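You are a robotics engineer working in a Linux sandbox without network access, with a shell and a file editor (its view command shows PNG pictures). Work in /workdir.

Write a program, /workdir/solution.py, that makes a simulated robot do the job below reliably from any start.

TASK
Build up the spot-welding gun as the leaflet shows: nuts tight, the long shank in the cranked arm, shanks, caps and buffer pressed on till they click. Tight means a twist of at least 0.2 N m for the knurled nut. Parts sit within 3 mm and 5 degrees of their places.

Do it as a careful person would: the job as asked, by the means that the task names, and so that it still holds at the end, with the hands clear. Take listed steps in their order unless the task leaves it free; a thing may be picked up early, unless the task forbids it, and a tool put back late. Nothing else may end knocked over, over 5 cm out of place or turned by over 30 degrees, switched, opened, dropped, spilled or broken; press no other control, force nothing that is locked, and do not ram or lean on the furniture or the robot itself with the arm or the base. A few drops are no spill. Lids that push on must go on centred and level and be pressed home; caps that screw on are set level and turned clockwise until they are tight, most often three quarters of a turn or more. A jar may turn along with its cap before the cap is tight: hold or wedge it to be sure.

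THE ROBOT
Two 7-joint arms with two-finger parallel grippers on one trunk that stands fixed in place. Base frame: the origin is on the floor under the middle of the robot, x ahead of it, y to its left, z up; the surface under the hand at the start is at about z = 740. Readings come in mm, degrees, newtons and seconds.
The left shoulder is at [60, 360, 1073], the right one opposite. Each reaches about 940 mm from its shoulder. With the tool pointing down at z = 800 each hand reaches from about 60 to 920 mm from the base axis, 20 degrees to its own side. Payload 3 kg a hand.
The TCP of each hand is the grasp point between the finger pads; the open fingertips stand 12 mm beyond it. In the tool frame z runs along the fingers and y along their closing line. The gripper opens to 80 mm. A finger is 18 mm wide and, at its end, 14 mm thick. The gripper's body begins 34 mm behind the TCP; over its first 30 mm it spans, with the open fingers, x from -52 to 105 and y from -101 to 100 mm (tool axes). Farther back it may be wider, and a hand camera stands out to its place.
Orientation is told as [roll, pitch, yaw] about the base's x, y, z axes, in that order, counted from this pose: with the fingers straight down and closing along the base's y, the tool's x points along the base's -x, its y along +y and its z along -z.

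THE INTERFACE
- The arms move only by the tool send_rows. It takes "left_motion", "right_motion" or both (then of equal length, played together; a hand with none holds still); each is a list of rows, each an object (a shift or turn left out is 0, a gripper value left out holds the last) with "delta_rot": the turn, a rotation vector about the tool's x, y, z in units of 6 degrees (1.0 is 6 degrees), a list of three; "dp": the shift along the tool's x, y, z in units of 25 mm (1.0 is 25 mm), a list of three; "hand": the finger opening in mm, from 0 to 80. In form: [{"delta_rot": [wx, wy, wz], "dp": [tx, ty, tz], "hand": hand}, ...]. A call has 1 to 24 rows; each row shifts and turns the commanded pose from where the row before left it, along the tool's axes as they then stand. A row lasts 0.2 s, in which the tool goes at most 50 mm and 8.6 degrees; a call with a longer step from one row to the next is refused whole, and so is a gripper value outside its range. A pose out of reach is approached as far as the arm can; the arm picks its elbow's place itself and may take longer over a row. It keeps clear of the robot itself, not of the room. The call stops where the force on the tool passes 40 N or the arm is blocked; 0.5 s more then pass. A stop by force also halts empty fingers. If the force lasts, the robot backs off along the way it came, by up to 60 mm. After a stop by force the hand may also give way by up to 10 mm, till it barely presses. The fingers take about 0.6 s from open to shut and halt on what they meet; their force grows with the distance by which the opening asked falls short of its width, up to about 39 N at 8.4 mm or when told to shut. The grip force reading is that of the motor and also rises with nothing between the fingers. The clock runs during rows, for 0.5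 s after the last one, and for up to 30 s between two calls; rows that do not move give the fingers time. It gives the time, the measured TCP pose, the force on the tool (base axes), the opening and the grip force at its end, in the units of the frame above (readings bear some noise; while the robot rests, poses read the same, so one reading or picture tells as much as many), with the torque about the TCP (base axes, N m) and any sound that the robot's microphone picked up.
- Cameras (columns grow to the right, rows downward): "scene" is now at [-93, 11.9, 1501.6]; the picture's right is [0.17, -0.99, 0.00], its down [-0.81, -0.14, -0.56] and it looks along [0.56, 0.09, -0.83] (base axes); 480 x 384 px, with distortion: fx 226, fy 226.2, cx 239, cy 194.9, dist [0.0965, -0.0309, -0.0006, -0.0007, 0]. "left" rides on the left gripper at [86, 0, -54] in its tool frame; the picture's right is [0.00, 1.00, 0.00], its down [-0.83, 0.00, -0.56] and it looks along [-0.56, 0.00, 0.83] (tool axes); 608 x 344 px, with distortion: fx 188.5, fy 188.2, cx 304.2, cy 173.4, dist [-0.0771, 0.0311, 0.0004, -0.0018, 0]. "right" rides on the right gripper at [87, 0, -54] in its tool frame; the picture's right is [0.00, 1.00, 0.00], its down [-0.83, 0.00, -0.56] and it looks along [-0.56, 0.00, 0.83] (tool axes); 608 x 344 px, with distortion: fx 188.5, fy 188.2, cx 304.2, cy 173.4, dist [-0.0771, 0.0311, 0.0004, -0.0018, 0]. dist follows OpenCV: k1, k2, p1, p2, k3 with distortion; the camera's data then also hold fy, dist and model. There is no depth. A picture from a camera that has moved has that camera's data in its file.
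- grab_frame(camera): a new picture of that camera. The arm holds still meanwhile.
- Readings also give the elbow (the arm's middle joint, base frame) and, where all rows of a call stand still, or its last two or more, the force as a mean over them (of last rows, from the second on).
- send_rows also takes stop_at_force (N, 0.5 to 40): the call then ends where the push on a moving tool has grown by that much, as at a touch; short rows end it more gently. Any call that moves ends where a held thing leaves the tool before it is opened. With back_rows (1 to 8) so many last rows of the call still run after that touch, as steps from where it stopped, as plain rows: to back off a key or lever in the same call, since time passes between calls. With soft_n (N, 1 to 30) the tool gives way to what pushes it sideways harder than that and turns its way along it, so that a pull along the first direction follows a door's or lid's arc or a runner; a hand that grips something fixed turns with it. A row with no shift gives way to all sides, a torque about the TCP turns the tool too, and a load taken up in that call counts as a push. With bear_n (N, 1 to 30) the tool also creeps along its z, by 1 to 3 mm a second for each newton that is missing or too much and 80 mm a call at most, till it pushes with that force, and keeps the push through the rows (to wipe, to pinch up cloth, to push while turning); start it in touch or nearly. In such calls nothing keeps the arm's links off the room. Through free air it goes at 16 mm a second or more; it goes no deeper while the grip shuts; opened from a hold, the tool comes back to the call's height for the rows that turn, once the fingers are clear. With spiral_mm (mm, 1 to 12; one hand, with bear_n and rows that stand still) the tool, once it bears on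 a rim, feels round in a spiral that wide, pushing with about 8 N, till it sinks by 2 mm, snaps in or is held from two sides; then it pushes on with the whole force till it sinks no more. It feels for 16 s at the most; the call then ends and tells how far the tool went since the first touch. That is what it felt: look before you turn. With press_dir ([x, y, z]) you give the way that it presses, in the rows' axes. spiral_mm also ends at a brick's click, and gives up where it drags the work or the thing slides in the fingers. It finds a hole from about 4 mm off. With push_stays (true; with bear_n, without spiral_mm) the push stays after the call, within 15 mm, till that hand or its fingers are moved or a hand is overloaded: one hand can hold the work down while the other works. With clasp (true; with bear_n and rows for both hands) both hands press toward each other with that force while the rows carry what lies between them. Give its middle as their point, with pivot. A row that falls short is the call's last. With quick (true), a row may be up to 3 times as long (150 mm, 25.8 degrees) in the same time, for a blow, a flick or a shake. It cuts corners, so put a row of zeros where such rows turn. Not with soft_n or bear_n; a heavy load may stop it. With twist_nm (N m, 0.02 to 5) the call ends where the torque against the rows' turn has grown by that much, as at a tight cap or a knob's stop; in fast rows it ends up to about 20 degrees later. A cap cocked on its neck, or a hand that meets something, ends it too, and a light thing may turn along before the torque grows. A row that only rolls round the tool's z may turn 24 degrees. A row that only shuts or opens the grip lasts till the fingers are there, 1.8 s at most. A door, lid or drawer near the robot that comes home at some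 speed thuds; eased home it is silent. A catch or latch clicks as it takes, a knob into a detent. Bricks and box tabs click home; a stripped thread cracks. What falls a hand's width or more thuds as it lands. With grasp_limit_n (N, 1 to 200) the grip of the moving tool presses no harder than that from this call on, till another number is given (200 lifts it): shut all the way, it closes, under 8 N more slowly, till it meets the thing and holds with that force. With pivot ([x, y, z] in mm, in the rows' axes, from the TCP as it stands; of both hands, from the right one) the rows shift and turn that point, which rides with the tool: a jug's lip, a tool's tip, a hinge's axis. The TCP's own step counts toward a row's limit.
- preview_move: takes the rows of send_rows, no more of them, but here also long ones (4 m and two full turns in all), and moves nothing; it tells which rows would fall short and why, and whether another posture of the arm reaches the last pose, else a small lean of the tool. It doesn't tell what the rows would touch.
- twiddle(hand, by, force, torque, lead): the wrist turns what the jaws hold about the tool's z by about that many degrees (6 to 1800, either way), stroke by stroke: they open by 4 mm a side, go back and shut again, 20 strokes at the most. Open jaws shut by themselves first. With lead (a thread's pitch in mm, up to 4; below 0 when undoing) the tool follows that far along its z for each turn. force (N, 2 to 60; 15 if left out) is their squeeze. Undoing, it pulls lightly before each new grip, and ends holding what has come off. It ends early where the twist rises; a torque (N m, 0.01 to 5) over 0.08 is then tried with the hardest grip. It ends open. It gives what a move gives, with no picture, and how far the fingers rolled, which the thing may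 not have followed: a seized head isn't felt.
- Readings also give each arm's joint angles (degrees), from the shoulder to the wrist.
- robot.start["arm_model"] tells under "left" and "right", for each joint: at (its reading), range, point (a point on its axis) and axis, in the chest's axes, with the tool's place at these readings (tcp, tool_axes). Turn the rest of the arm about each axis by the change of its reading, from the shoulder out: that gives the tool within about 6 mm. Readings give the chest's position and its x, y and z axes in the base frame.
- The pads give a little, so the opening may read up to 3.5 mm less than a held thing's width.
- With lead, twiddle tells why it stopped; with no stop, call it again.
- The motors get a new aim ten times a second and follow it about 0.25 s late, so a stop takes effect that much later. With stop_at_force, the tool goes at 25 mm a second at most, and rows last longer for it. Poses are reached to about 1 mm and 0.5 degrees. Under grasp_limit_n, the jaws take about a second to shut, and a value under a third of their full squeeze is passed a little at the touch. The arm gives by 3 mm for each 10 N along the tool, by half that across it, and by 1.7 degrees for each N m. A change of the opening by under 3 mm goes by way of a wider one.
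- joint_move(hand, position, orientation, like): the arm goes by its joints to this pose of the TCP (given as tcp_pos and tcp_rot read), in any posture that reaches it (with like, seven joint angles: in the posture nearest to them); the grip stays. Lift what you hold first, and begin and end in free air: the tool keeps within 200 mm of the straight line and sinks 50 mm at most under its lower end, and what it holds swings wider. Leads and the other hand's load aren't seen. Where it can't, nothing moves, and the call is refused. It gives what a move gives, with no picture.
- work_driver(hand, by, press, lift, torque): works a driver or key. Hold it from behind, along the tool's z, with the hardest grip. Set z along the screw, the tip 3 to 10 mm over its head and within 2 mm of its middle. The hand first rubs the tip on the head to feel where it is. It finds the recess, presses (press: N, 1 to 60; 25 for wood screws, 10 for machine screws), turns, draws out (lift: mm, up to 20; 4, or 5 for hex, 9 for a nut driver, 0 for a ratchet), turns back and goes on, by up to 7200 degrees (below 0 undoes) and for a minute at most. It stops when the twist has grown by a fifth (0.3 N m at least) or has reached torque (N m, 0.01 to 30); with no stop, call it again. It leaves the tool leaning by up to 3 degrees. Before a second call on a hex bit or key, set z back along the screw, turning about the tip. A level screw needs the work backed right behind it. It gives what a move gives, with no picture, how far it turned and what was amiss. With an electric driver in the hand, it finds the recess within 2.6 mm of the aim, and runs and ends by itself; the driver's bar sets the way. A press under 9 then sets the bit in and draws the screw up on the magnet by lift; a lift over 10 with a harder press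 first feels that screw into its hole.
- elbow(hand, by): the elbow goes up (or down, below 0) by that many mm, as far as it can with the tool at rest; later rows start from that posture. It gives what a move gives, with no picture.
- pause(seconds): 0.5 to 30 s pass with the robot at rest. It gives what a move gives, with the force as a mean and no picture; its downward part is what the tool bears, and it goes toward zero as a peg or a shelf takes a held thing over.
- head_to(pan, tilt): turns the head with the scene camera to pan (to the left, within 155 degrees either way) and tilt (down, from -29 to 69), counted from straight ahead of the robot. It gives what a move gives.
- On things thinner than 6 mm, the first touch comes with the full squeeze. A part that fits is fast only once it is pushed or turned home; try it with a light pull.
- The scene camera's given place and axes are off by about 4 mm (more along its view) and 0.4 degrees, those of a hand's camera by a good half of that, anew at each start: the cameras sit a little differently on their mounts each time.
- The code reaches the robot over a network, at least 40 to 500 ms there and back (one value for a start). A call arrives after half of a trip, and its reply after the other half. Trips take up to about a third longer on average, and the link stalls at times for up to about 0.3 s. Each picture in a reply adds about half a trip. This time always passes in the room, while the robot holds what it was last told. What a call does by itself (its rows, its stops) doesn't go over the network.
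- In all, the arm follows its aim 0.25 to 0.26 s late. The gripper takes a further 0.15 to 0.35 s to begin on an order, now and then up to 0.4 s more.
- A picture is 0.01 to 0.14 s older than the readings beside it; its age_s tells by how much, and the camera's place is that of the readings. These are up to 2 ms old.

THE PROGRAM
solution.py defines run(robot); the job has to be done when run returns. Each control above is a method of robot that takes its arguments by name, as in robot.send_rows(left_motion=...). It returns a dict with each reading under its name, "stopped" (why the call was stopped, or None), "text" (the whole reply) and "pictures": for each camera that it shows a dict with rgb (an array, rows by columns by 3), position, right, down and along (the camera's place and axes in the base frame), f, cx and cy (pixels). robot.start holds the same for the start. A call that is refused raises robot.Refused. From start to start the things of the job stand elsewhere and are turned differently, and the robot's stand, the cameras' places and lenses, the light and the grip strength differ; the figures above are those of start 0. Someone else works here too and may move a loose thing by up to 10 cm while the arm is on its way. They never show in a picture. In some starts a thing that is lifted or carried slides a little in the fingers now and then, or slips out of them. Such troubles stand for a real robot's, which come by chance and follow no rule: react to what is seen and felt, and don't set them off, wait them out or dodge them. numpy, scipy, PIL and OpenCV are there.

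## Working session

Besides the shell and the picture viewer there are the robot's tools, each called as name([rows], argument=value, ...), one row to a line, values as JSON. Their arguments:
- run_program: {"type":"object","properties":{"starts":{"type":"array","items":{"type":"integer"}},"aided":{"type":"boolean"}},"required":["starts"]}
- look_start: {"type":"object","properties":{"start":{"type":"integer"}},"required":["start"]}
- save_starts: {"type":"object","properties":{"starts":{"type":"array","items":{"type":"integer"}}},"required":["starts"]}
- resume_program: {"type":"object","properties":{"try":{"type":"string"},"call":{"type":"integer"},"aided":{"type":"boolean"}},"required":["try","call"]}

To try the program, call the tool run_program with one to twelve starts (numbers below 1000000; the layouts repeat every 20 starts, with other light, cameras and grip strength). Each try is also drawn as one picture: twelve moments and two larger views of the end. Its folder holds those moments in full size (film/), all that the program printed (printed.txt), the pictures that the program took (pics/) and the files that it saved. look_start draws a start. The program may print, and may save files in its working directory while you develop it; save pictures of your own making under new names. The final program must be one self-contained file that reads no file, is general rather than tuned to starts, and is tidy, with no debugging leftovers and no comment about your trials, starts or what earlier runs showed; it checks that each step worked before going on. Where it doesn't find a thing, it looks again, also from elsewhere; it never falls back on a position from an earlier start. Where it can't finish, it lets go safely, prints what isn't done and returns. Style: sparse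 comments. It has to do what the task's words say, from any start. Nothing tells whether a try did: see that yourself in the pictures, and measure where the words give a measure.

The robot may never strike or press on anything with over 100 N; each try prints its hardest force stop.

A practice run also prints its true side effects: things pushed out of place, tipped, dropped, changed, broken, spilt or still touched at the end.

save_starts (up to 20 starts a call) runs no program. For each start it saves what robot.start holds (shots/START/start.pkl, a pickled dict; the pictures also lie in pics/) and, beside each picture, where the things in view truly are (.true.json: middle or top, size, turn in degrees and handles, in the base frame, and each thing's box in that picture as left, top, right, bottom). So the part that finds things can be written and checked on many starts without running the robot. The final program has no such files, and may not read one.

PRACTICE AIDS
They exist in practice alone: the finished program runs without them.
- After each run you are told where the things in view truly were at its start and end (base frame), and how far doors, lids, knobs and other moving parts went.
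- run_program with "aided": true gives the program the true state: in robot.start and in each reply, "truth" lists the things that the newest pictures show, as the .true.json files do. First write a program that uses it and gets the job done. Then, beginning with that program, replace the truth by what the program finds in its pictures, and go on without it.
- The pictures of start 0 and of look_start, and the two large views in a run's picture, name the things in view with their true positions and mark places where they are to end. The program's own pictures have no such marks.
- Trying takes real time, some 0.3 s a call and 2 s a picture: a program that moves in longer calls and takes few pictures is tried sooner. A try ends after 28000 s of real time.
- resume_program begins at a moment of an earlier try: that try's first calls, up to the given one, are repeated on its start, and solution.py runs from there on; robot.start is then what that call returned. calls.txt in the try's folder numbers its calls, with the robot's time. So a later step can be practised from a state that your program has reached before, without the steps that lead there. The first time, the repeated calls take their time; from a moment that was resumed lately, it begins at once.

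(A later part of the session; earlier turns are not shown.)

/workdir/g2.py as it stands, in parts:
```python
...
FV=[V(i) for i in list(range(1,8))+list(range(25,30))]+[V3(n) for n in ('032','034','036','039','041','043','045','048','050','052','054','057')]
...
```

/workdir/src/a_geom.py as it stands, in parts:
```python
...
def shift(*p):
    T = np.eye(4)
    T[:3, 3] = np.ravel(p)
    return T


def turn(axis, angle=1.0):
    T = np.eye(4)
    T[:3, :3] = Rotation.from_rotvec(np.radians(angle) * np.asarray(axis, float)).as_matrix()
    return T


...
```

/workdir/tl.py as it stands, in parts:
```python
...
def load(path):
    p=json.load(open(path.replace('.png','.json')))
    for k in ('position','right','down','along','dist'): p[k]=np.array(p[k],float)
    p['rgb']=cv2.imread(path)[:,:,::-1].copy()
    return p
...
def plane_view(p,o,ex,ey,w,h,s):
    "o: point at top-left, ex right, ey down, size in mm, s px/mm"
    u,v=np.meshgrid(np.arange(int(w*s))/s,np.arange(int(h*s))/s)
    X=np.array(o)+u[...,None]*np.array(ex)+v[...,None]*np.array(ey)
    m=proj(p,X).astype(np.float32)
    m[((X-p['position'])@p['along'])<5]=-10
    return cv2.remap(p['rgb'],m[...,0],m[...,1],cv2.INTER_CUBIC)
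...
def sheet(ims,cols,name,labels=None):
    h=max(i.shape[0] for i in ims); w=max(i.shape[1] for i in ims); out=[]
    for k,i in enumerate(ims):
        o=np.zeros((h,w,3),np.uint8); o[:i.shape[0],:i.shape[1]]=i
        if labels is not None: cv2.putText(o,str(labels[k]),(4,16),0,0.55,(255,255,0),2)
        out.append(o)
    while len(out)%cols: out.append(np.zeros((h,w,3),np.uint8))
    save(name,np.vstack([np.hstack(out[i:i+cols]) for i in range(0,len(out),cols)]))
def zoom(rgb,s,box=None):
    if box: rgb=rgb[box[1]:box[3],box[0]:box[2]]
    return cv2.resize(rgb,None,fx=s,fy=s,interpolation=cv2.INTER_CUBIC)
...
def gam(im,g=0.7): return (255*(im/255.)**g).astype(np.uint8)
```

```bash
cd /workdir; cat src/d_arm.py xh.py x4.py dev.py; cat tl.py
```

```text
# ---------------------------------------------------------------- the arms

DOWN = turn(Y, 180)
CAMERA = np.array([86.0, 0, -54])


def tool_pose(position, yaw=0, pitch=0):
    return shift(position) @ turn(Z, yaw) @ turn(Y, pitch) @ DOWN


def hand_shape(gap, cache={}):
    gap = round(gap)
    if gap not in cache:
        cache[gap] = Shape(finger_solids(gap) + HAND_BODY)
    return cache[gap]


class Arm:
    def __init__(self, robot, name):
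        self.robot, self.name = robot, name
        self.side = 1 if name == 'left' else -1
        self.shoulder = np.array(robot.start['chest position']) + (60, 360 * self.side, 0)
        self.mount = np.eye(4)
        self.offsets = []
        self.note(robot.start)
        self.aim = self.pose

    def note(self, reply):
        self.reply = reply
        self.pose = shift(reply[self.name + '_tcp_pos'])
        self.pose[:3, :3] = Rotation.from_euler('xyz', reply[self.name + '_tcp_rot'], degrees=True).as_matrix() @ DOWN[:3, :3]
        self.gap = reply[self.name + '_finger_gap']
        self.force = np.array(reply[self.name + '_force'])
        self.joints = np.array(reply[self.name + '_joint angles'])
        return reply

    def call(self, control, **arguments):
        self.note(getattr(self.robot, control)(hand=self.name, **arguments))
        self.aim = self.pose
        return self.reply

    def posture(self, T):
        """With the elbow up: the wrist's distance from the shoulder, the arm's heading and the hand's roll."""
        axis = T[:3, 2]
        flange = T[:3, 3] - 207 * axis - self.shoulder
        forearm = unit(flange * (1, 1, 0))
        for _ in range(3):
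            back = unit(forearm @ axis * axis - forearm)
            wrist = flange + 88 * back
            d = np.clip(norm(wrist), 70, 719)
            dip = np.arccos((d * d + 392.8 ** 2 - 326.6 ** 2) / (2 * d * 392.8)) + np.radians(12.1)
            dip -= np.arcsin(wrist[2] / norm(wrist))
            forearm = np.cos(dip) * unit(wrist * (1, 1, 0)) - np.sin(dip) * Z
        roll = np.degrees(np.arctan2(np.cross(T[:3, 0], back) @ axis, T[:3, 0] @ back))
        return norm(wrist), heading(wrist), wrap(roll + 45 * self.side) - 45 * self.side

    def strain(self, T):
        """0 for an easy pose, up to 1 at the limits of the arm; above 1 it is out of reach."""
        distance, _, roll = self.posture(T)
        return max(0, (distance - 620) / 82, (300 - distance) / 65, (abs(roll + 45 * self.side) - 110) / 38)

    def send(self, path, gap=None, **options):
        """Plays one row for each tool pose of the path."""
        for i in range(0, len(path), 24):
            rows = []
            for T in path[i:i + 24]:
                step = inv(self.aim) @ T
                rows.append({'dp': (step[:3, 3] / 25).tolist(), 'delta_rot': (rotvec(step) / 6).tolist()})
                if gap is not None:
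                    rows[-1]['hand'] = float(np.clip(gap, 0, 80))
                self.aim = T
            self.note(self.robot.send_rows(**{self.name + '_motion': rows}, **options))
            if self.reply['stopped'] or 'bear_n' in options or 'soft_n' in options:
                self.aim = self.pose
            if self.reply['stopped']:
                return False
        return True

    def line(self, goal, step=30, gap=None, **options):
        change = inv(self.aim) @ goal
        n = int(max(norm(change[:3, 3]) / step, norm(rotvec(change)) / 7)) + 1
        return self.send([between(self.aim, goal, (i + 1) / n) for i in range(n)], gap, **options)

    def settle(self, goal, within=0.4, tries=6):
        """Steps on until the readings, not only the command, are at the goal across the tool."""
        for _ in range(tries):
            error = goal[:3, 3] - self.pose[:3, 3]
            if norm(error * (1, 1, 0.4)) < within:
                break
            self.line(shift(0.8 * error) @ self.aim)

    def grip(self, gap, **options):
        self.send([self.aim] * 2, gap, **options)

    def look(self):
        view = View(self.robot.grab_frame(camera=self.name)['pictures'][self.name], self.mount)
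        self.offsets.append(inv(view.given) @ self.pose)
        # The camera's place is steadier than the tool's reading, so the tool's pose is taken from it.
        offset = shift(np.median([T[:3, 3] for T in self.offsets], 0))
        offset[:3, :3] = Rotation.from_matrix([T[:3, :3] for T in self.offsets]).mean().as_matrix()
        view.tool = view.given @ offset
        view.masks = [(hand_shape(self.gap + 1), view.tool)]
        view.arm = self
        return view

import pickle
np.set_printoptions(precision=2,suppress=True,linewidth=170)
class Spy:
    def __init__(s,r): s.r=r; s.start=r.start; s.Refused=r.Refused; s.n=0; s.loud=False
    def __getattr__(s,name):
        def f(**k):
            o=getattr(s.r,name)(**k); s.n+=1
            if name!='grab_frame':
                h=k.get('hand') or ('left' if 'left_motion' in k else 'right')
                extra={a:b for a,b in o.items() if not a.startswith(('left','right','chest','head','text','pictures','clock')) and b}
                if s.loud or extra: print(f"  [{s.n}] {name} {({a:b for a,b in k.items() if 'motion' not in a and a!='hand'})} t{o['clock']} {o[h+'_tcp_pos']} r{o[h+'_tcp_rot']} F{o[h+'_force']} M{o[h+'_moment']} gap {o[h+'_finger_gap']} gf {o[h+'_gripper_force']} {extra or ''}")
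            return o
        return f
CAL={'left':[1.02,-0.1,-2.04,-0.17,0.09,0.13],'right':[2.21,4.08,-4.75,-0.06,-0.02,0.04]}
OFF={'left':(85.26,-0.25,-54.87),'right':(87.02,0.23,-54.46)}
G0=shift(495.9,89.2,740)@turn(Z,-89.95)
at=lambda x,y,z,a=0:shift(x,y,z)@turn(Z,a)
def setup(robot):
    r=Spy(robot); L,R=Arm(r,'left'),Arm(r,'right')
    for a in (L,R):
        a.mount=twist(CAL[a.name]); T=shift(OFF[a.name]); T[:3,:3]=np.array([[0,1,0],[-.8274,0,-.5616],[-.5616,0,.8274]]).T
        a.offsets=[inv(T)]*8
    return r,L,R
NP=[0]
def keep(view,tag,items):
    NP[0]+=1; d=dict(view.__dict__); d.pop('arm'); d.pop('masks'); d['img']=d['img'].astype(np.float16)
    pickle.dump((tag,d,view.arm.gap,items),open(f'p{NP[0]:03d}.pkl','wb'))
def up(a,z=880): T=a.aim.copy(); T[2,3]=z; a.line(T)
def over(a,T,z=880,gap=None):
    if a.aim[2,3]<z-1: up(a,z)
    U=T.copy(); U[2,3]=z; a.line(U,40,gap=gap); a.line(T)
def pick(a,name,P,g,width,open_=None):
    sh=SHAPES[name]; over(a,shift(0,0,45)@P@g,gap=open_ or width+14)
    v=a.look(); P=fit([v],sh,P,(3,3,0,0,0,3*(sh.radius>30))); keep(v,'hover',[(name,P)]); print(name,'seen',P[:3,3],heading(P[:3,0]),edge_score([v],sh,P))
    a.line(shift(0,0,8)@P@g); a.settle(shift(0,0,8)@P@g,0.8); a.line(shift(0,0,-8)@a.aim,stop_at_force=6); a.grip(0)
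    v=a.look(); P=fit([v],sh,P,(2,2,0,0,0,2*(sh.radius>30))); keep(v,'grasp',[(name,P)]); H=inv(v.tool)@P
    print(' grasped',P[:3,3],edge_score([v],sh,P),'gap',a.gap,'off',(H@g)[:3,3],rotvec(H@g))
    return H
def bring(a,name,H,Q,lift,z=880):
    sh=SHAPES[name]; over(a,shift(0,0,lift+8)@Q@inv(H),z)
    v=a.look(); Gs=fit([v],GUN,G0,(1,1,0,0,0,0),(2,1.5,1.5),[(sh,v.tool@H)])
    rnd=sh.radius<30
    P=fit([v],sh,v.tool@H,(1,1,0,0,0,0 if rnd else 1),(2,1.5,1.5)); P6=fit([v],sh,v.tool@H,(1,1,1,2,2,0 if rnd else 1),(2,1.5,1.5)); keep(v,'carry',[(name,P)])
    print(' carried: gun off',(Gs[:3,3]-G0[:3,3]),'part moved',(P-v.tool@H)[:3,3],'6dof',(P6-v.tool@H)[:3,3],rotvec(P6@inv(v.tool@H)),edge_score([v],sh,P))
    H=inv(v.tool)@P; goal=shift(Gs[:3,3]-G0[:3,3])@Q@inv(H)
    a.line(shift(0,0,lift+2)@goal); a.settle(shift(0,0,lift+2)@goal); print(' settled',a.pose[:3,3]-goal[:3,3]); return goal
def gr(x,y,z,yaw=0,pitch=0): return tool_pose((x,y,z),yaw,pitch)
def run(robot):
    r,L,R=setup(robot); r.loud=True
    L.line(tool_pose((380,480,1000)))
    a=R
    g=gr(-55,0,14,180)
    g=gr(-55,0,14,180)
    H=pick(a,'straight arm',at(265.7,141.2,740,-82.7),g,16)
    goal=bring(a,'straight arm',H,G0@shift(-6,-100,34),46)
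    a.line(shift(0,0,-2)@a.aim@shift(0,0,48),2,stop_at_force=5); print('depth',a.pose[:3,3]-goal[:3,3])
    v=a.look(); keep(v,'in',[('straight arm',G0@shift(-6,-100,34))])
    a.grip(30); up(a); a.line(tool_pose((400,-250,950),45))
    a=L
    H=pick(a,'clamp plate',at(351.5,301.2,740,-91.7),gr(0,0,14,0),24)
    goal=bring(a,'clamp plate',H,G0@shift(-6,-100,54),26)
    a.line(shift(0,0,-30)@a.aim,2,stop_at_force=5); print('depth',a.pose[:3,3]-goal[:3,3])
    v=a.look(); keep(v,'in',[('clamp plate',G0@shift(-6,-100,54))])
    a.grip(40); up(a)
    H=pick(a,'nut',at(331,11.5,740,0),gr(0,0,16,-20),26)
    goal=bring(a,'nut',H,G0@shift(-6,-100,64),16)
    a.line(shift(0,0,-20)@a.aim,1.5,stop_at_force=4); print('depth',a.pose[:3,3]-goal[:3,3])
    v=a.look(); keep(v,'in',[('nut',a.pose@H)])
    for i in range(3):
        o=a.call('twiddle',by=1080,force=15,torque=0.3,lead=1.25); print(o['text'][:400]); print('depth',a.pose[:3,3]-goal[:3,3])
        v=a.look(); keep(v,'tw',[('nut',G0@shift(-6,-100,64))])
        if o['stopped']: break
    up(a); v=a.look(); keep(v,'end',[('nut',G0@shift(-6,-100,64))])
import glob as _g,pickle,json,sys,time
for _f in sorted(_g.glob('/workdir/src/[a-y]_*.py')): exec(compile(open(_f).read(),_f,'exec'))
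from tl import load,save,sheet,zoom,gam,pk,grid
np.set_printoptions(precision=2,suppress=True,linewidth=170)
def overlay(view,items,s=4,box=None,others=(),g=0.7,pad=14):
    pts=[]
    for shape,T in items:
        idx=seen_edges(view,shape,T,others,5000); pts.append(view.project(apply(T,shape.P[idx])))
    allp=np.vstack(pts)
    if box is None:
        if not len(allp): return np.zeros((10,10,3),np.uint8)
        box=np.r_[np.maximum(allp.min(0)-pad,0),np.minimum(allp.max(0)+pad,view.size)].astype(int)
    im=gam(zoom(np.clip(view.img,0,255).astype(np.uint8),s,list(box)),g)
    for k,uv in enumerate(pts):
        for p in (uv-box[:2]+.5)*s-.5: cv2.circle(im,(int(p[0]*8),int(p[1]*8)),8,[(0,255,0),(0,255,255),(255,0,255),(255,255,0)][k%4],-1,cv2.LINE_AA,3)
    return im
def lastrun(): return sorted(_g.glob('/workdir/runs/*'))[-1].split('/')[-1]
def kept(run,i):
    tag,d,gap,items=pk(run,i); v=View.__new__(View); v.__dict__.update(d); v.img=v.img.astype(np.float32)
    v.masks=[(hand_shape(gap+1),v.tool)]; return tag,v,items
def show(run,ids=None,cols=4,s=3,box=(224,130,384,290),name='v/a.png'):
    ids=ids or range(1,1+len(_g.glob(f'/workdir/runs/{run}/p[0-9]*.pkl'))); ims=[];lab=[]
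    for i in ids:
        tag,v,items=kept(run,i); ims.append(overlay(v,[(SHAPES[n],T) for n,T in items],s,np.array(box))); lab.append(f'{i} {tag}')
    sheet(ims,cols,name,lab)
import json,cv2,numpy as np,glob,pickle
def load(path):
    p=json.load(open(path.replace('.png','.json')))
    for k in ('position','right','down','along','dist'): p[k]=np.array(p[k],float)
    p['rgb']=cv2.imread(path)[:,:,::-1].copy()
    return p
def Rc(p):
    R=np.array([p['right'],p['down'],p['along']]); u,_,v=np.linalg.svd(R); return u@v
def K(p): return np.array([[p['f'],0,p['cx']],[0,p['fy'],p['cy']],[0,0,1.]])
def ray(p,uv):
    uv=np.array(uv,float).reshape(-1,1,2)
    n=cv2.undistortPointsIter(uv,K(p),p['dist'],None,None,(3,50,1e-9)).reshape(-1,2)
    d=np.c_[n,np.ones(len(n))]@Rc(p)
    return d/np.linalg.norm(d,axis=1)[:,None]
def onz(p,uv,z):
    d=ray(p,uv); return p['position']+d*((z-p['position'][2])/d[:,2])[:,None]
def proj(p,X):
    X=np.asarray(X,float); c=(X-p['position'])@Rc(p).T
    x=c[...,0]/c[...,2]; y=c[...,1]/c[...,2]; k1,k2,p1,p2,k3=p['dist']
    r2=x*x+y*y; g=1+r2*(k1+r2*(k2+r2*k3))
    return np.stack([p['f']*(x*g+2*p1*x*y+p2*(r2+2*x*x))+p['cx'],p['fy']*(y*g+p1*(r2+2*y*y)+2*p2*x*y)+p['cy']],-1)
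def tri(obs):
    A=np.zeros((3,3));b=np.zeros(3)
    for p,uv in obs:
        d=ray(p,uv)[0];M=np.eye(3)-np.outer(d,d);A+=M;b+=M@p['position']
    X=np.linalg.solve(A,b)
    return X,[float(np.linalg.norm(proj(p,X)-uv)) for p,uv in obs]
def plane_view(p,o,ex,ey,w,h,s):
    "o: point at top-left, ex right, ey down, size in mm, s px/mm"
    u,v=np.meshgrid(np.arange(int(w*s))/s,np.arange(int(h*s))/s)
    X=np.array(o)+u[...,None]*np.array(ex)+v[...,None]*np.array(ey)
    m=proj(p,X).astype(np.float32)
    m[((X-p['position'])@p['along'])<5]=-10
    return cv2.remap(p['rgb'],m[...,0],m[...,1],cv2.INTER_CUBIC)
def save(name,rgb): cv2.imwrite(name,np.ascontiguousarray(rgb[:,:,::-1]))
def pk(run,i): return pickle.load(open(f'runs/{run}/p{i:03d}.pkl','rb'))
def sheet(ims,cols,name,labels=None):
    h=max(i.shape[0] for i in ims); w=max(i.shape[1] for i in ims); out=[]
    for k,i in enumerate(ims):
        o=np.zeros((h,w,3),np.uint8); o[:i.shape[0],:i.shape[1]]=i
        if labels is not None: cv2.putText(o,str(labels[k]),(4,16),0,0.55,(255,255,0),2)
        out.append(o)
    while len(out)%cols: out.append(np.zeros((h,w,3),np.uint8))
    save(name,np.vstack([np.hstack(out[i:i+cols]) for i in range(0,len(out),cols)]))
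def zoom(rgb,s,box=None):
    if box: rgb=rgb[box[1]:box[3],box[0]:box[2]]
    return cv2.resize(rgb,None,fx=s,fy=s,interpolation=cv2.INTER_CUBIC)
def grid(im,x0,y0,s,sx=1,sy=1,step=10):
    "label axes: value at col c is x0+sx*c/s"
    im=im.copy(); o=im.copy(); h,w=im.shape[:2]
    for k in range(-200,200):
        v=k*step
        c=int(round((v-x0)*sx*s)); r=int(round((v-y0)*sy*s))
        if 0<=c<w: cv2.line(o,(c,0),(c,h),(0,255,255),1); cv2.putText(im,str(v),(c+1,10),0,0.35,(255,255,0),1);cv2.putText(o,str(v),(c+1,10),0,0.35,(255,255,0),1)
        if 0<=r<h: cv2.line(o,(0,r),(w,r),(0,255,255),1); cv2.putText(im,str(v),(1,r-1),0,0.35,(255,255,0),1);cv2.putText(o,str(v),(1,r-1),0,0.35,(255,255,0),1)
    return cv2.addWeighted(im,0.75,o,0.25,0)
def gam(im,g=0.7): return (255*(im/255.)**g).astype(np.uint8)
```

```bash
cd /workdir; ls; ls shots/0 shots/0/pics; python3 - <<'E'
import json
for f in ('scene','left','right'):
    import glob
    for p in glob.glob(f'shots/0/pics/*{f}*.true.json'):
        d=json.load(open(p))
        print(p, type(d))
        for t in (d if isinstance(d,list) else d.get('things',d)): print('  ',t)
        break
    break
E
cat runs/006/printed.txt | cut -c1-260 | tail -50
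```

```text
ba.py
cal0.pkl
dev.py
g1.py
g2.py
g3.py
g4.py
g5.py
m.py
pics
runs
shots
solution.py
src
start0
tl.py
up.py
v
x1.py
x2.py
x3.py
x4.py
xh.py
xlib.py
shots/0:
pics
start.pkl

shots/0/pics:
000_left.json
000_left.png
000_left.true.json
000_right.json
000_right.png
000_right.true.json
000_scene.json
000_scene.png
000_scene.true.json
shots/0/pics/000_scene.true.json <class 'dict'>
   {'name': 'straight copper arm', 'centre': [257.0, 215.0, 750.0], 'size': [214.0, 24.0, 20.0], 'yaw': -83.0, 'tilt': 0, 'foot_top_z': [740.0, 760.0], 'box': [170, 218, 230, 228]}
   {'name': 'black clamp plate', 'centre': [352.0, 302.0, 745.0], 'size': [66.0, 24.0, 10.0], 'yaw': -92.0, 'tilt': 0, 'foot_top_z': [740.0, 750.0], 'box': [176, 195, 194, 203]}
   {'name': 'thrust washer', 'centre': [599.0, -163.0, 757.0], 'size': [34.0, 32.0, 5.0], 'yaw': -87.0, 'tilt': 0, 'foot_top_z': [755.0, 760.0], 'box': [301, 161, 309, 168]}
   {'name': 'cranked moving arm', 'centre': [482.0, 562.0, 760.0], 'size': [208.0, 94.0, 40.0], 'yaw': -139.0, 'tilt': 0, 'foot_top_z': [740.0, 780.0], 'box': [126, 147, 153, 186]}
   {'name': 'large pivot bush', 'centre': [502.0, -93.0, 752.0], 'size': [30.0, 29.0, 24.0], 'yaw': -97.0, 'tilt': 0, 'foot_top_z': [740.0, 764.0], 'box': [285, 176, 292, 184]}
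   {'name': 'spacer sleeve', 'centre': [337.0, -248.0, 755.0], 'size': [20.0, 20.0, 30.0], 'yaw': -38.0, 'tilt': 0, 'foot_top_z': [740.0, 770.0], 'box': [325, 217, 334, 225]}
   {'name': 'green side plate', 'centre': [331.0, 111.0, 745.0], 'size': [96.0, 32.0, 10.0], 'yaw': -83.0, 'tilt': 0, 'foot_top_z': [740.0, 750.0], 'box': [220, 206, 244, 214]}
   {'name': 'small link bush', 'centre': [601.0, -211.0, 755.0], 'size': [20.0, 19.0, 14.0], 'yaw': 175.0, 'tilt': 0, 'foot_top_z': [748.0, 762.0], 'box': [315, 162, 319, 168]}
   {'name': 'link pin', 'centre': [274.0, -68.0, 759.0], 'size': [18.0, 18.0, 38.0], 'yaw': 153.0, 'tilt': 0, 'foot_top_z': [740.0, 778.0], 'box': [276, 224, 282, 231]}
   {'name': 'braided copper shunt', 'centre': [485.0, 353.0, 747.0], 'size': [121.0, 109.0, 19.0], 'yaw': 166.0, 'tilt': 0, 'foot_top_z': [737.0, 757.0], 'box': [164, 161, 200, 180]}
   {'name': 'knurled nut', 'centre': [248.0, 62.0, 747.0], 'size': [26.0, 25.0, 15.0], 'yaw': 168.0, 'tilt': 0, 'foot_top_z': [740.0, 755.0], 'box': [237, 227, 244, 234]}
   {'name': 'knurled nut', 'centre': [275.0, -273.0, 747.0], 'size': [26.0, 25.0, 15.0], 'yaw': 76.0, 'tilt': 0, 'foot_top_z': [740.0, 755.0], 'box': [333, 234, 342, 242]}
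   {'name': 'knurled nut', 'centre': [268.0, -182.0, 747.0], 'size': [26.0, 25.0, 15.0], 'yaw': 166.0, 'tilt': 0, 'foot_top_z': [740.0, 755.0], 'box': [307, 232, 315, 240]}
   {'name': 'knurled nut', 'centre': [373.0, -184.0, 747.0], 'size': [26.0, 25.0, 15.0], 'yaw': 78.0, 'tilt': 0, 'foot_top_z': [740.0, 755.0], 'box': [307, 207, 314, 214]}
   {'name': 'knurled nut', 'centre': [331.0, 12.0, 747.0], 'size': [26.0, 25.0, 15.0], 'yaw': 138.0, 'tilt': 0, 'foot_top_z': [740.0, 755.0], 'box': [254, 210, 261, 217]}
   {'name': 'rubber buffer', 'centre': [395.0, -393.0, 749.0], 'size': [18.0, 18.0, 19.0], 'yaw': 71.0, 'tilt': 0, 'foot_top_z': [740.0, 759.0], 'box': [365, 211, 373, 217]}cat: runs/006/printed.txt: No such file or directory
```

View /workdir/start0/pics/000_left.png

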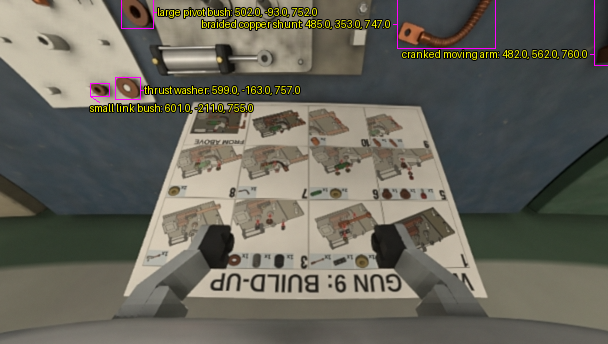

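View /workdir/start0/pics/000_scene.png

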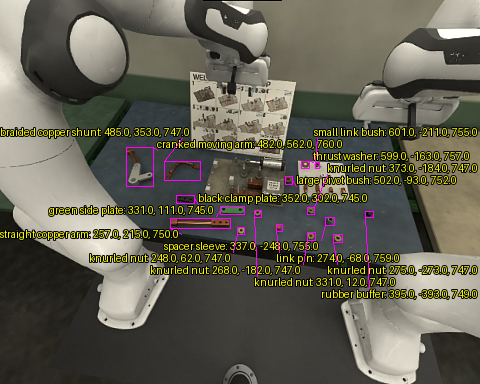

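```bash
cd /workdir; ls runs/006 runs/006/* | head -60; cat g2.py | head -50; python3 - <<'E'
import json,glob
for p in sorted(glob.glob(f'shots/0/pics/*.true.json')):
    d=json.load(open(p)); print(p,d.keys(),[t['name'] for t in d['things']])
E
```

```text
from dev import *
cal=pickle.load(open('cal0.pkl','rb'))
def V(i):
    d=pk('004_start0',i); v=View(d[2],twist(cal[d[1]])); v.hand=d[1]; v.size=np.array([608,218]); return v
def V3(n,h='left'):
    v=View(load(f'runs/003_start0/pics/{n}_{h}.png'),twist(cal[h])); v.hand=h; v.size=np.array([608,218]); return v
FV=[V(i) for i in list(range(1,8))+list(range(25,30))]+[V3(n) for n in ('032','034','036','039','041','043','045','048','050','052','054','057')]
def refine(views,make,p0,T,name='',others=(),reaches=(3,2,1.5,1.5),fixed=()):
    "fit the dimensions of make(*p) by coordinate-free finite differences on vertex motion"
    p=np.array(p0,float)
    for reach in reaches:
        sh=make(*p); J=[];r=[];w=[]
        moved=[]
        for d in np.eye(len(p)):
            s2=make(*(p+0.02*d))
            from scipy.spatial import cKDTree
            dd,k=cKDTree(np.c_[s2.P,s2.N1+s2.N2]).query(np.c_[sh.P,sh.N1+sh.N2]); m=(s2.P[k]-sh.P); m[dd>0.1]=0; moved.append(m/0.02)
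        for v in views:
            idx=seen_edges(v,sh,T,others)
            if not len(idx): continue
            P=apply(T,sh.P[idx]); uv,ac,we=v.find_edges(P,sh.T[idx]@T[:3,:3].T,reach); u0=v.project(P)
            r.append(((u0-uv)*ac).sum(1)); w.append(we)
            J.append(np.array([((v.project(P+0.01*m[idx]@T[:3,:3].T)-u0)*ac).sum(1)/0.01 for m in moved]).T)
        J=np.vstack(J);r=np.concatenate(r);w0=np.concatenate(w);st=np.zeros(len(p))
        J[:,list(fixed)]=0
        for _ in range(8):
            w=w0/(1+((r+J@st)/(0.3*reach))**2); st=-np.linalg.solve(J.T@(J*w[:,None])+np.eye(len(p))*0.05,J.T@(w*r))
        p+=st
    print(f'{name:10s}',p.round(2).tolist(),'score %.2f %d'%edge_score(views,make(*p),T,others))
    return p
S=lambda *a,marks=():Shape([Solid(x) for x in a],marks)
shots/0/pics/000_left.true.json dict_keys(['time_s', 'things']) ['straight copper arm', 'black clamp plate', 'thrust washer', 'cranked moving arm', 'large pivot bush', 'spacer sleeve', 'green side plate', 'small link bush', 'link pin', 'braided copper shunt', 'knurled nut', 'knurled nut', 'knurled nut', 'knurled nut', 'knurled nut', 'rubber buffer']
shots/0/pics/000_right.true.json dict_keys(['time_s', 'things']) ['straight copper arm', 'black clamp plate', 'thrust washer', 'cranked moving arm', 'large pivot bush', 'spacer sleeve', 'green side plate', 'small link bush', 'link pin', 'braided copper shunt', 'knurled nut', 'knurled nut', 'knurled nut', 'knurled nut', 'knurled nut', 'rubber buffer']
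shots/0/pics/000_scene.true.json dict_keys(['time_s', 'things']) ['straight copper arm', 'black clamp plate', 'thrust washer', 'cranked moving arm', 'large pivot bush', 'spacer sleeve', 'green side plate', 'small link bush', 'link pin', 'braided copper shunt', 'knurled nut', 'knurled nut', 'knurled nut', 'knurled nut', 'knurled nut', 'rubber buffer']ls: cannot access 'runs/006': No such file or directory
ls: cannot access 'runs/006/*': No such file or directory
```

```bash
cd /workdir; ls runs runs/006* ; cut -c1-250 runs/006*/printed.txt | tail -32; ls -la v | tail -20
```

```text
runs:
002_start5
003_start0
004_start0
005_start0
006_start0

runs/006_start0:
calls.txt
film
film.png
p001.pkl
p002.pkl
p003.pkl
p004.pkl
p005.pkl
p006.pkl
p007.pkl
p008.pkl
p009.pkl
p010.pkl
p011.pkl
p012.pkl
p013.pkl
p014.pkl
pics
printed.txt
solution.py
  [50] send_rows {} t64.2 [332.2, 11.7, 765.8] r[0.0, -1.3, -19.8] F[1.6, 4.5, 10.8] M[-0.24, -0.46, 0.2] gap 40.0 gf 0.0 {'stops so far': '1, the hardest at 40 N'}
  [51] send_rows {} t65.0 [332.3, 11.7, 765.8] r[0.1, -1.4, -19.8] F[6.1, 2.7, 13.1] M[-0.22, -0.42, 0.12] gap 40.0 gf 0.0 {'stops so far': '1, the hardest at 40 N'}
  [52] send_rows {} t65.8 [332.5, 11.6, 765.6] r[0.1, -1.6, -19.8] F[8.7, 2.8, 18.4] M[-0.22, -0.45, 0.14] gap 40.0 gf 0.0 {'stops so far': '1, the hardest at 40 N'}
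  [53] send_rows {} t66.7 [332.2, 11.7, 765.5] r[0.1, -1.7, -19.9] F[10.1, 1.0, 19.9] M[-0.13, -0.44, 0.09] gap 40.0 gf 0.0 {'stops so far': '1, the hardest at 40 N'}
  [54] send_rows {'stop_at_force': 6} t67.7 [331.9, 11.6, 765.3] r[0.2, -2.1, -19.8] F[-1.3, 0.3, 1.0] M[-0.03, -0.15, -0.03] gap 40.0 gf 0.1 {'stopped': "stopped in row 1 (left hand): the force on the tool changed by as much as was asked; the comman
  [55] send_rows {} t68.9 [332.4, 11.6, 765.7] r[0.0, -1.7, -19.8] F[0.5, -0.1, 0.9] M[-0.04, -0.08, 0.02] gap 23.9 gf 38.6 {'stops so far': '1, the hardest at 40 N'}
 grasped [331.   11.5 740. ] (0.0, 0) gap 23.9 off [ 1.37 -0.25  9.62] [-0.    1.69  0.24]
  [57] send_rows {} t70.6 [332.8, 12.2, 880.6] r[0.0, -1.6, -19.8] F[-1.3, -0.6, -0.4] M[0.03, -0.01, -0.02] gap 23.9 gf 39.6 {'stops so far': '1, the hardest at 40 N'}
  [58] send_rows {} t73.8 [396.9, 93.0, 879.9] r[-0.3, -1.8, -109.2] F[0.2, -1.0, 0.8] M[0.0, -0.01, -0.01] gap 23.9 gf 39.6 {'stops so far': '1, the hardest at 40 N'}
  [59] send_rows {} t74.6 [396.6, 92.5, 852.2] r[-0.4, -1.8, -109.9] F[0.8, -0.4, -0.1] M[-0.03, -0.03, -0.01] gap 23.9 gf 39.4 {'stops so far': '1, the hardest at 40 N'}
 carried: gun off [0. 0. 0.] part moved [0. 0. 0.] 6dof [0. 0. 0.] [0. 0. 0.] (0.0, 0)
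  [61] send_rows {} t75.8 [396.1, 93.5, 846.6] r[-0.4, -1.8, -109.9] F[-0.1, -0.4, 0.0] M[-0.03, -0.02, 0.05] gap 23.9 gf 39.2 {'stops so far': '1, the hardest at 40 N'}
  [62] send_rows {} t76.6 [395.7, 94.2, 847.3] r[-0.4, -1.8, -109.9] F[0.0, -0.1, -0.5] M[0.0, 0.04, 0.0] gap 23.9 gf 38.8 {'stops so far': '1, the hardest at 40 N'}
 settled [-0.07  0.19 17.64]
  [63] send_rows {'stop_at_force': 4} t78.3 [396.4, 94.3, 844.2] r[-0.4, -1.8, -109.9] F[-1.2, 0.0, -0.4] M[-0.01, -0.01, 0.0] gap 23.9 gf 38.8 {'stopped': "stopped in row 6 (left hand): the force on the tool changed by as much as was asked; the comm
depth [ 0.63  0.29 14.54]
  [65] twiddle {'by': 1080, 'force': 15, 'torque': 0.3, 'lead': 1.25} t100.3 [396.0, 94.1, 841.4] r[-1.8, 0.0, -29.9] F[0.3, 0.0, -0.4] M[-0.02, -0.02, 0.02] gap 0.1 gf 22.8 {'stopped': 'the grip shut on nothing', 'stops so far': '1, the hardest at 4
clock: 100.3
left_tcp_pos: [396.0, 94.1, 841.4]
left_tcp_rot: [-1.8, 0.0, -29.9]
left_force: [0.3, 0.0, -0.4]
left_mean force: [-0.07, -0.02, -0.18]
left_moment: [-0.02, -0.02, 0.02]
left_finger_gap: 0.1
left_gripper_force: 22.8
left_joint angles: [123.5, 46.5, -77.8, 144.9, 71.0, 50.6, -39.7]
left_elbow: [-8.0, 115.0, 1280.4]
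right_tcp_pos: [403.7, -250.1, 948.7]
right_tcp_rot: [0.0, -0.1, 45.4]

depth [ 0.23  0.09 11.74]
  [67] send_rows {} t101.6 [395.5, 93.4, 879.6] r[-1.8, 0.0, -29.9] F[0.0, 0.0, -0.8] M[0.04, -0.01, 0.02] gap 0.1 gf 22.6 {'stops so far': '1, the hardest at 40 N'}
total 17348
drwxr-xr-x 2 agent agent    4096 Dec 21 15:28 .
drwxr-xr-x 8 agent agent    4096 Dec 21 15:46 ..
-rw-r--r-- 1 agent agent 2698247 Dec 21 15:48 a.png
-rw-r--r-- 1 agent agent 1724275 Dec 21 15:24 b.png
-rw-r--r-- 1 agent agent 1626914 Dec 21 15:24 c.png
-rw-r--r-- 1 agent agent 1644988 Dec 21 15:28 leaf0.png
-rw-r--r-- 1 agent agent 1734732 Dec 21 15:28 leaf1.png
-rw-r--r-- 1 agent agent 1645031 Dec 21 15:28 leaf2.png
-rw-r--r-- 1 agent agent 3355907 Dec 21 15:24 m0.png
-rw-r--r-- 1 agent agent 3310299 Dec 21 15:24 m1.png
```

```bash
cd /workdir; cat > top.py <<'E'
from g2 import *
G0=shift(495.9,89.2,740)@turn(Z,-89.95)
print(len(FV))
for i,v in enumerate(FV): print(i,v.hand,v.eye,v.T[:3,2])
ims=[]
for k in (0,3,8,9):
    v=FV[k]; ims.append(gam(zoom(v.img.astype(np.uint8),2,[104,0,504,218])))
sheet(ims,2,'v/a.png')
E
python3 top.py
```

```text
24
0 left [ 382.77   68.11 1007.94] [ 0.56  0.   -0.83]
1 left [ 501.05   71.11 1009.93] [ 0.08  0.01 -1.  ]
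2 left [322.39  70.33 956.31] [ 0.81 -0.   -0.58]
3 left [ 455.85   46.23 1011.3 ] [ 0.16  0.29 -0.94]
4 left [ 457.5    94.07 1010.7 ] [ 0.17 -0.29 -0.94]
5 left [ 475.08   74.51 1021.66] [-0.12 -0.21 -0.97]
6 left [ 477.7    68.28 1022.95] [-0.25  0.   -0.97]
7 right [ 383.11   20.81 1011.52] [ 0.56  0.   -0.83]
8 right [ 504.33   23.69 1012.53] [ 0.07  0.   -1.  ]
9 right [320.51  22.11 957.68] [ 0.81  0.   -0.58]
10 right [ 454.76   -0.22 1015.63] [ 0.16  0.29 -0.94]
11 right [ 459.59   43.92 1014.51] [ 0.16 -0.29 -0.94]
12 left [380.3   -7.58 934.25] [ 0.25  0.   -0.97]
13 left [459.92  -7.98 931.76] [ 0.24  0.   -0.97]
14 left [519.   -11.08 931.55] [ 0.25  0.   -0.97]
15 left [378.8   80.12 931.86] [ 0.25  0.   -0.97]
16 left [461.3   79.41 932.06] [ 0.25  0.01 -0.97]
17 left [520.11  80.12 932.75] [ 0.25 -0.   -0.97]
18 left [378.1  169.81 933.86] [ 0.25  0.   -0.97]
19 left [462.12 171.01 931.56] [ 0.24  0.   -0.97]
20 left [521.52 172.11 930.96] [ 0.24  0.   -0.97]
21 left [378.39 237.42 932.85] [ 0.25 -0.   -0.97]
22 left [461.31 240.22 933.45] [ 0.25 -0.   -0.97]
23 left [520.31 240.42 932.26] [ 0.25  0.   -0.97]
```

View /workdir/v/a.png

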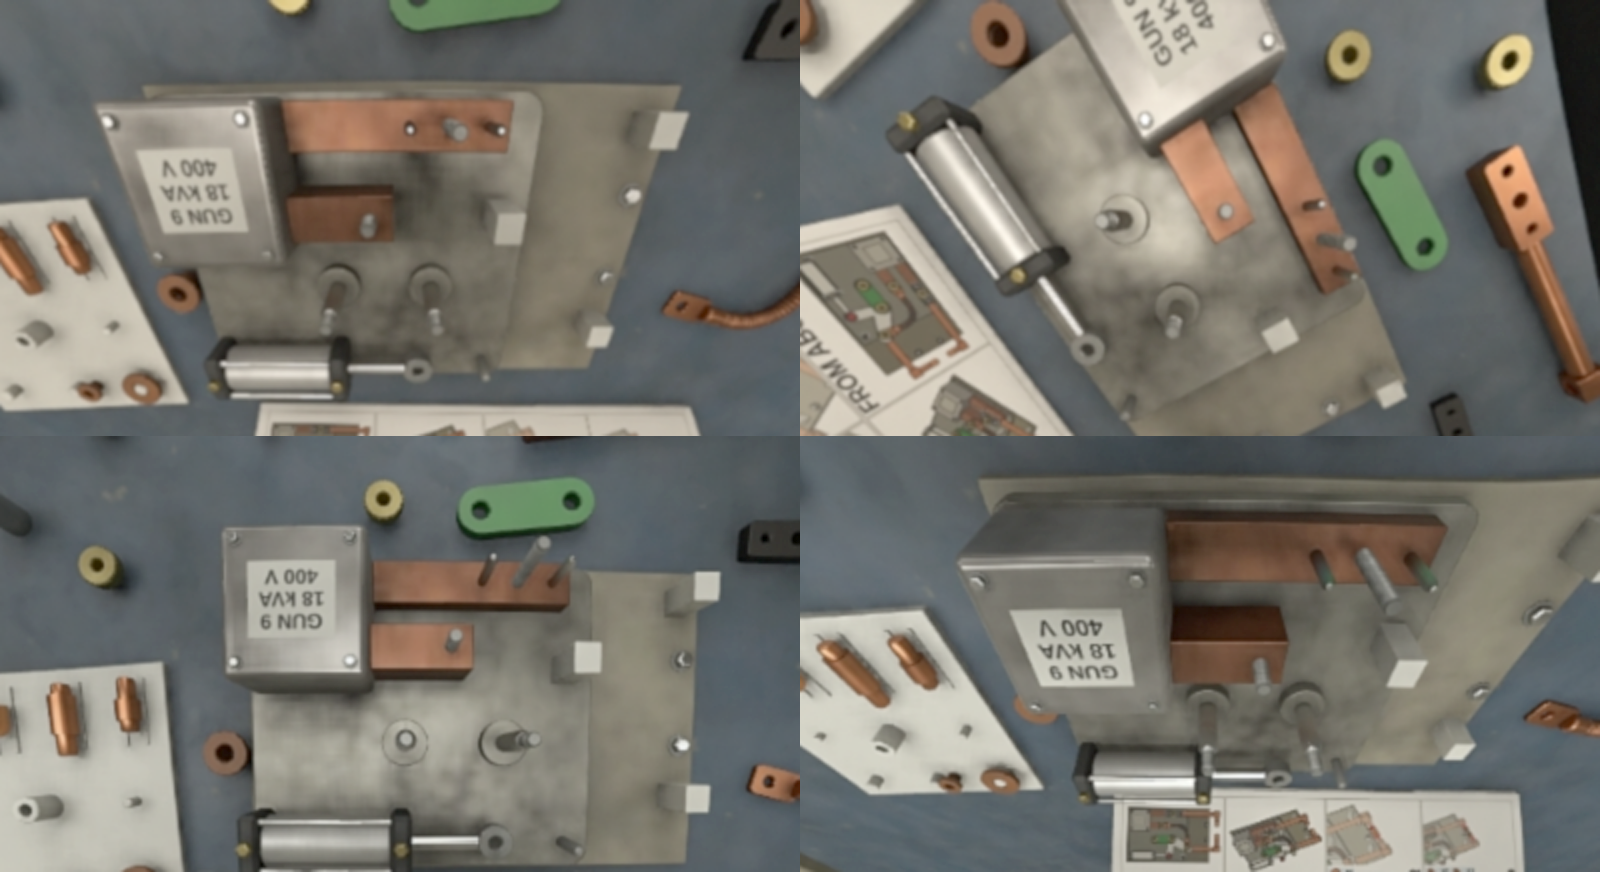

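```bash
cd /workdir; python3 - <<'E'
import json,glob,pickle,numpy as np
for s in range(20):
    d=json.load(open(f'shots/{s}/pics/000_scene.true.json'))['things']
    st=pickle.load(open(f'shots/{s}/start.pkl','rb'))
    print(s,'chest',st['chest position'],'L',np.round(st['left_tcp_pos']),'R',np.round(st['right_tcp_pos']),'x',min(t['centre'][0] for t in d),max(t['centre'][0] for t in d),'y',min(t['centre'][1] for t in d),max(t['centre'][1] for t in d), len(d))
print(st['arm_model']['left'])
print(st.keys())
E
```

```text
0 chest [-0.2, 0.0, 1072.9] L [ 633.  138. 1040.] R [ 450. -294. 1080.] x 248.0 601.0 y -393.0 562.0 16
1 chest [0.0, 0.1, 1073.2] L [ 502.  262. 1060.] R [ 604. -198. 1053.] x 384.0 759.0 y -291.0 580.0 16
2 chest [0.1, 0.0, 1073.1] L [ 547.  197. 1023.] R [ 511. -358. 1037.] x 305.0 685.0 y -400.0 361.0 16
3 chest [0.0, -0.1, 1073.0] L [ 590.  235. 1058.] R [ 471. -266. 1036.] x 293.0 681.0 y -268.0 530.0 16
4 chest [-0.0, 0.0, 1072.9] L [ 604.  172. 1095.] R [ 482. -260. 1045.] x 286.0 753.0 y -346.0 542.0 16
5 chest [0.0, -0.1, 1073.0] L [ 597.  316. 1075.] R [ 596. -171. 1119.] x 303.0 659.0 y -294.0 579.0 16
6 chest [0.1, 0.1, 1072.9] L [ 524.  159. 1111.] R [ 636. -214. 1120.] x 281.0 719.0 y -271.0 595.0 16
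7 chest [0.0, -0.0, 1073.0] L [ 608.  304. 1047.] R [ 500. -179. 1069.] x 515.0 897.0 y -240.0 697.0 16
8 chest [0.1, -0.1, 1072.8] L [ 535.  266. 1037.] R [ 537. -168. 1072.] x 389.0 827.0 y -266.0 623.0 16
9 chest [0.0, 0.3, 1073.0] L [ 662.  168. 1066.] R [ 476. -236. 1022.] x 304.0 666.0 y -377.0 475.0 16
10 chest [0.1, 0.0, 1073.1] L [ 452.  276. 1099.] R [ 609. -181. 1056.] x 398.0 740.0 y -219.0 678.0 16
11 chest [0.1, 0.0, 1073.1] L [ 468.  250. 1040.] R [ 604. -250. 1076.] x 246.0 568.0 y -348.0 478.0 16
12 chest [0.0, -0.0, 1073.0] L [ 640.   48. 1050.] R [ 426. -343. 1112.] x 345.0 727.0 y -389.0 498.0 16
13 chest [0.2, 0.1, 1073.0] L [ 409.   37. 1086.] R [ 576. -367. 1082.] x 403.0 775.0 y -394.0 429.0 16
14 chest [-0.2, -0.1, 1072.9] L [ 527.  281. 1030.] R [ 654. -214. 1104.] x 258.0 626.0 y -310.0 668.0 16
15 chest [-0.2, 0.1, 1073.1] L [ 540.    5. 1032.] R [ 385. -363. 1058.] x 275.0 729.0 y -436.0 482.0 16
16 chest [0.1, 0.0, 1073.1] L [ 605.  214. 1044.] R [ 472. -310. 1060.] x 343.0 736.0 y -322.0 446.0 16
17 chest [0.1, 0.2, 1073.0] L [ 544.  114. 1049.] R [ 614. -333. 1057.] x 311.0 666.0 y -358.0 511.0 16
18 chest [0.0, 0.1, 1073.1] L [ 485.  175. 1049.] R [ 597. -339. 1067.] x 359.0 726.0 y -309.0 648.0 16
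19 chest [-0.1, -0.0, 1072.9] L [ 625.  137. 1102.] R [ 405. -315. 1022.] x 410.0 746.0 y -399.0 466.0 16
{'at': [17.66, 9.23, 4.18, 102.03, -0.72, 68.77, 22.06], 'range': [[-164.0, 164.0], [-99.0, 99.0], [-164.0, 164.0], [6.0, 174.0], [-164.0, 164.0], [-33.0, 179.0], [-209.0, 119.0]], 'point': [[60.0, 360.0, 0.0], [60.0, 360.0, 0.0], [108.3, 344.6, 311.9], [183.9, 314.3, 298.7], [543.7, 169.7, 236.5], [543.7, 169.7, 236.5], [625.3, 136.7, 129.5]], 'axis': [[0.0, 0.0, -1.0], [0.3033, 0.9529, 0.0], [-0.1529, 0.0487, -0.9871], [0.371, 0.9286, -0.0117], [-0.864, 0.3498, 0.3622], [0.3753, 0.9269, 0.0001], [0.0, -0.0001, 1.0]], 'slides': [False, False, False, False, False, False, False], 'tcp': [625.3, 136.7, 29.5], 'tool_axes': [[-1.0, -0.0003, 0.0], [-0.0003, 1.0, 0.0001], [0.0, 0.0001, -1.0]]}
dict_keys(['stopped', 'text', 'clock', 'left_tcp_pos', 'left_tcp_rot', 'left_force', 'left_moment', 'left_finger_gap', 'left_gripper_force', 'left_joint angles', 'left_elbow', 'right_tcp_pos', 'right_tcp_rot', 'right_force', 'right_moment', 'right_finger_gap', 'right_gripper_force', 'right_joint angles', 'right_elbow', 'chest position', 'chest axes', 'head pan, tilt', 'pictures', 'arm_model'])
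```

```bash
cd /workdir; python3 - <<'E'
from tl import *
ims=[]
for s in range(20):
    p=load(f'shots/{s}/pics/000_scene.png')
    ims.append(gam(plane_view(p,(1050,800,745),(0,-1,0),(-1,0,0),1450,900,0.28)))
sheet(ims,4,'v/a.png',list(range(20)))
E
```

```text
(no output)
```

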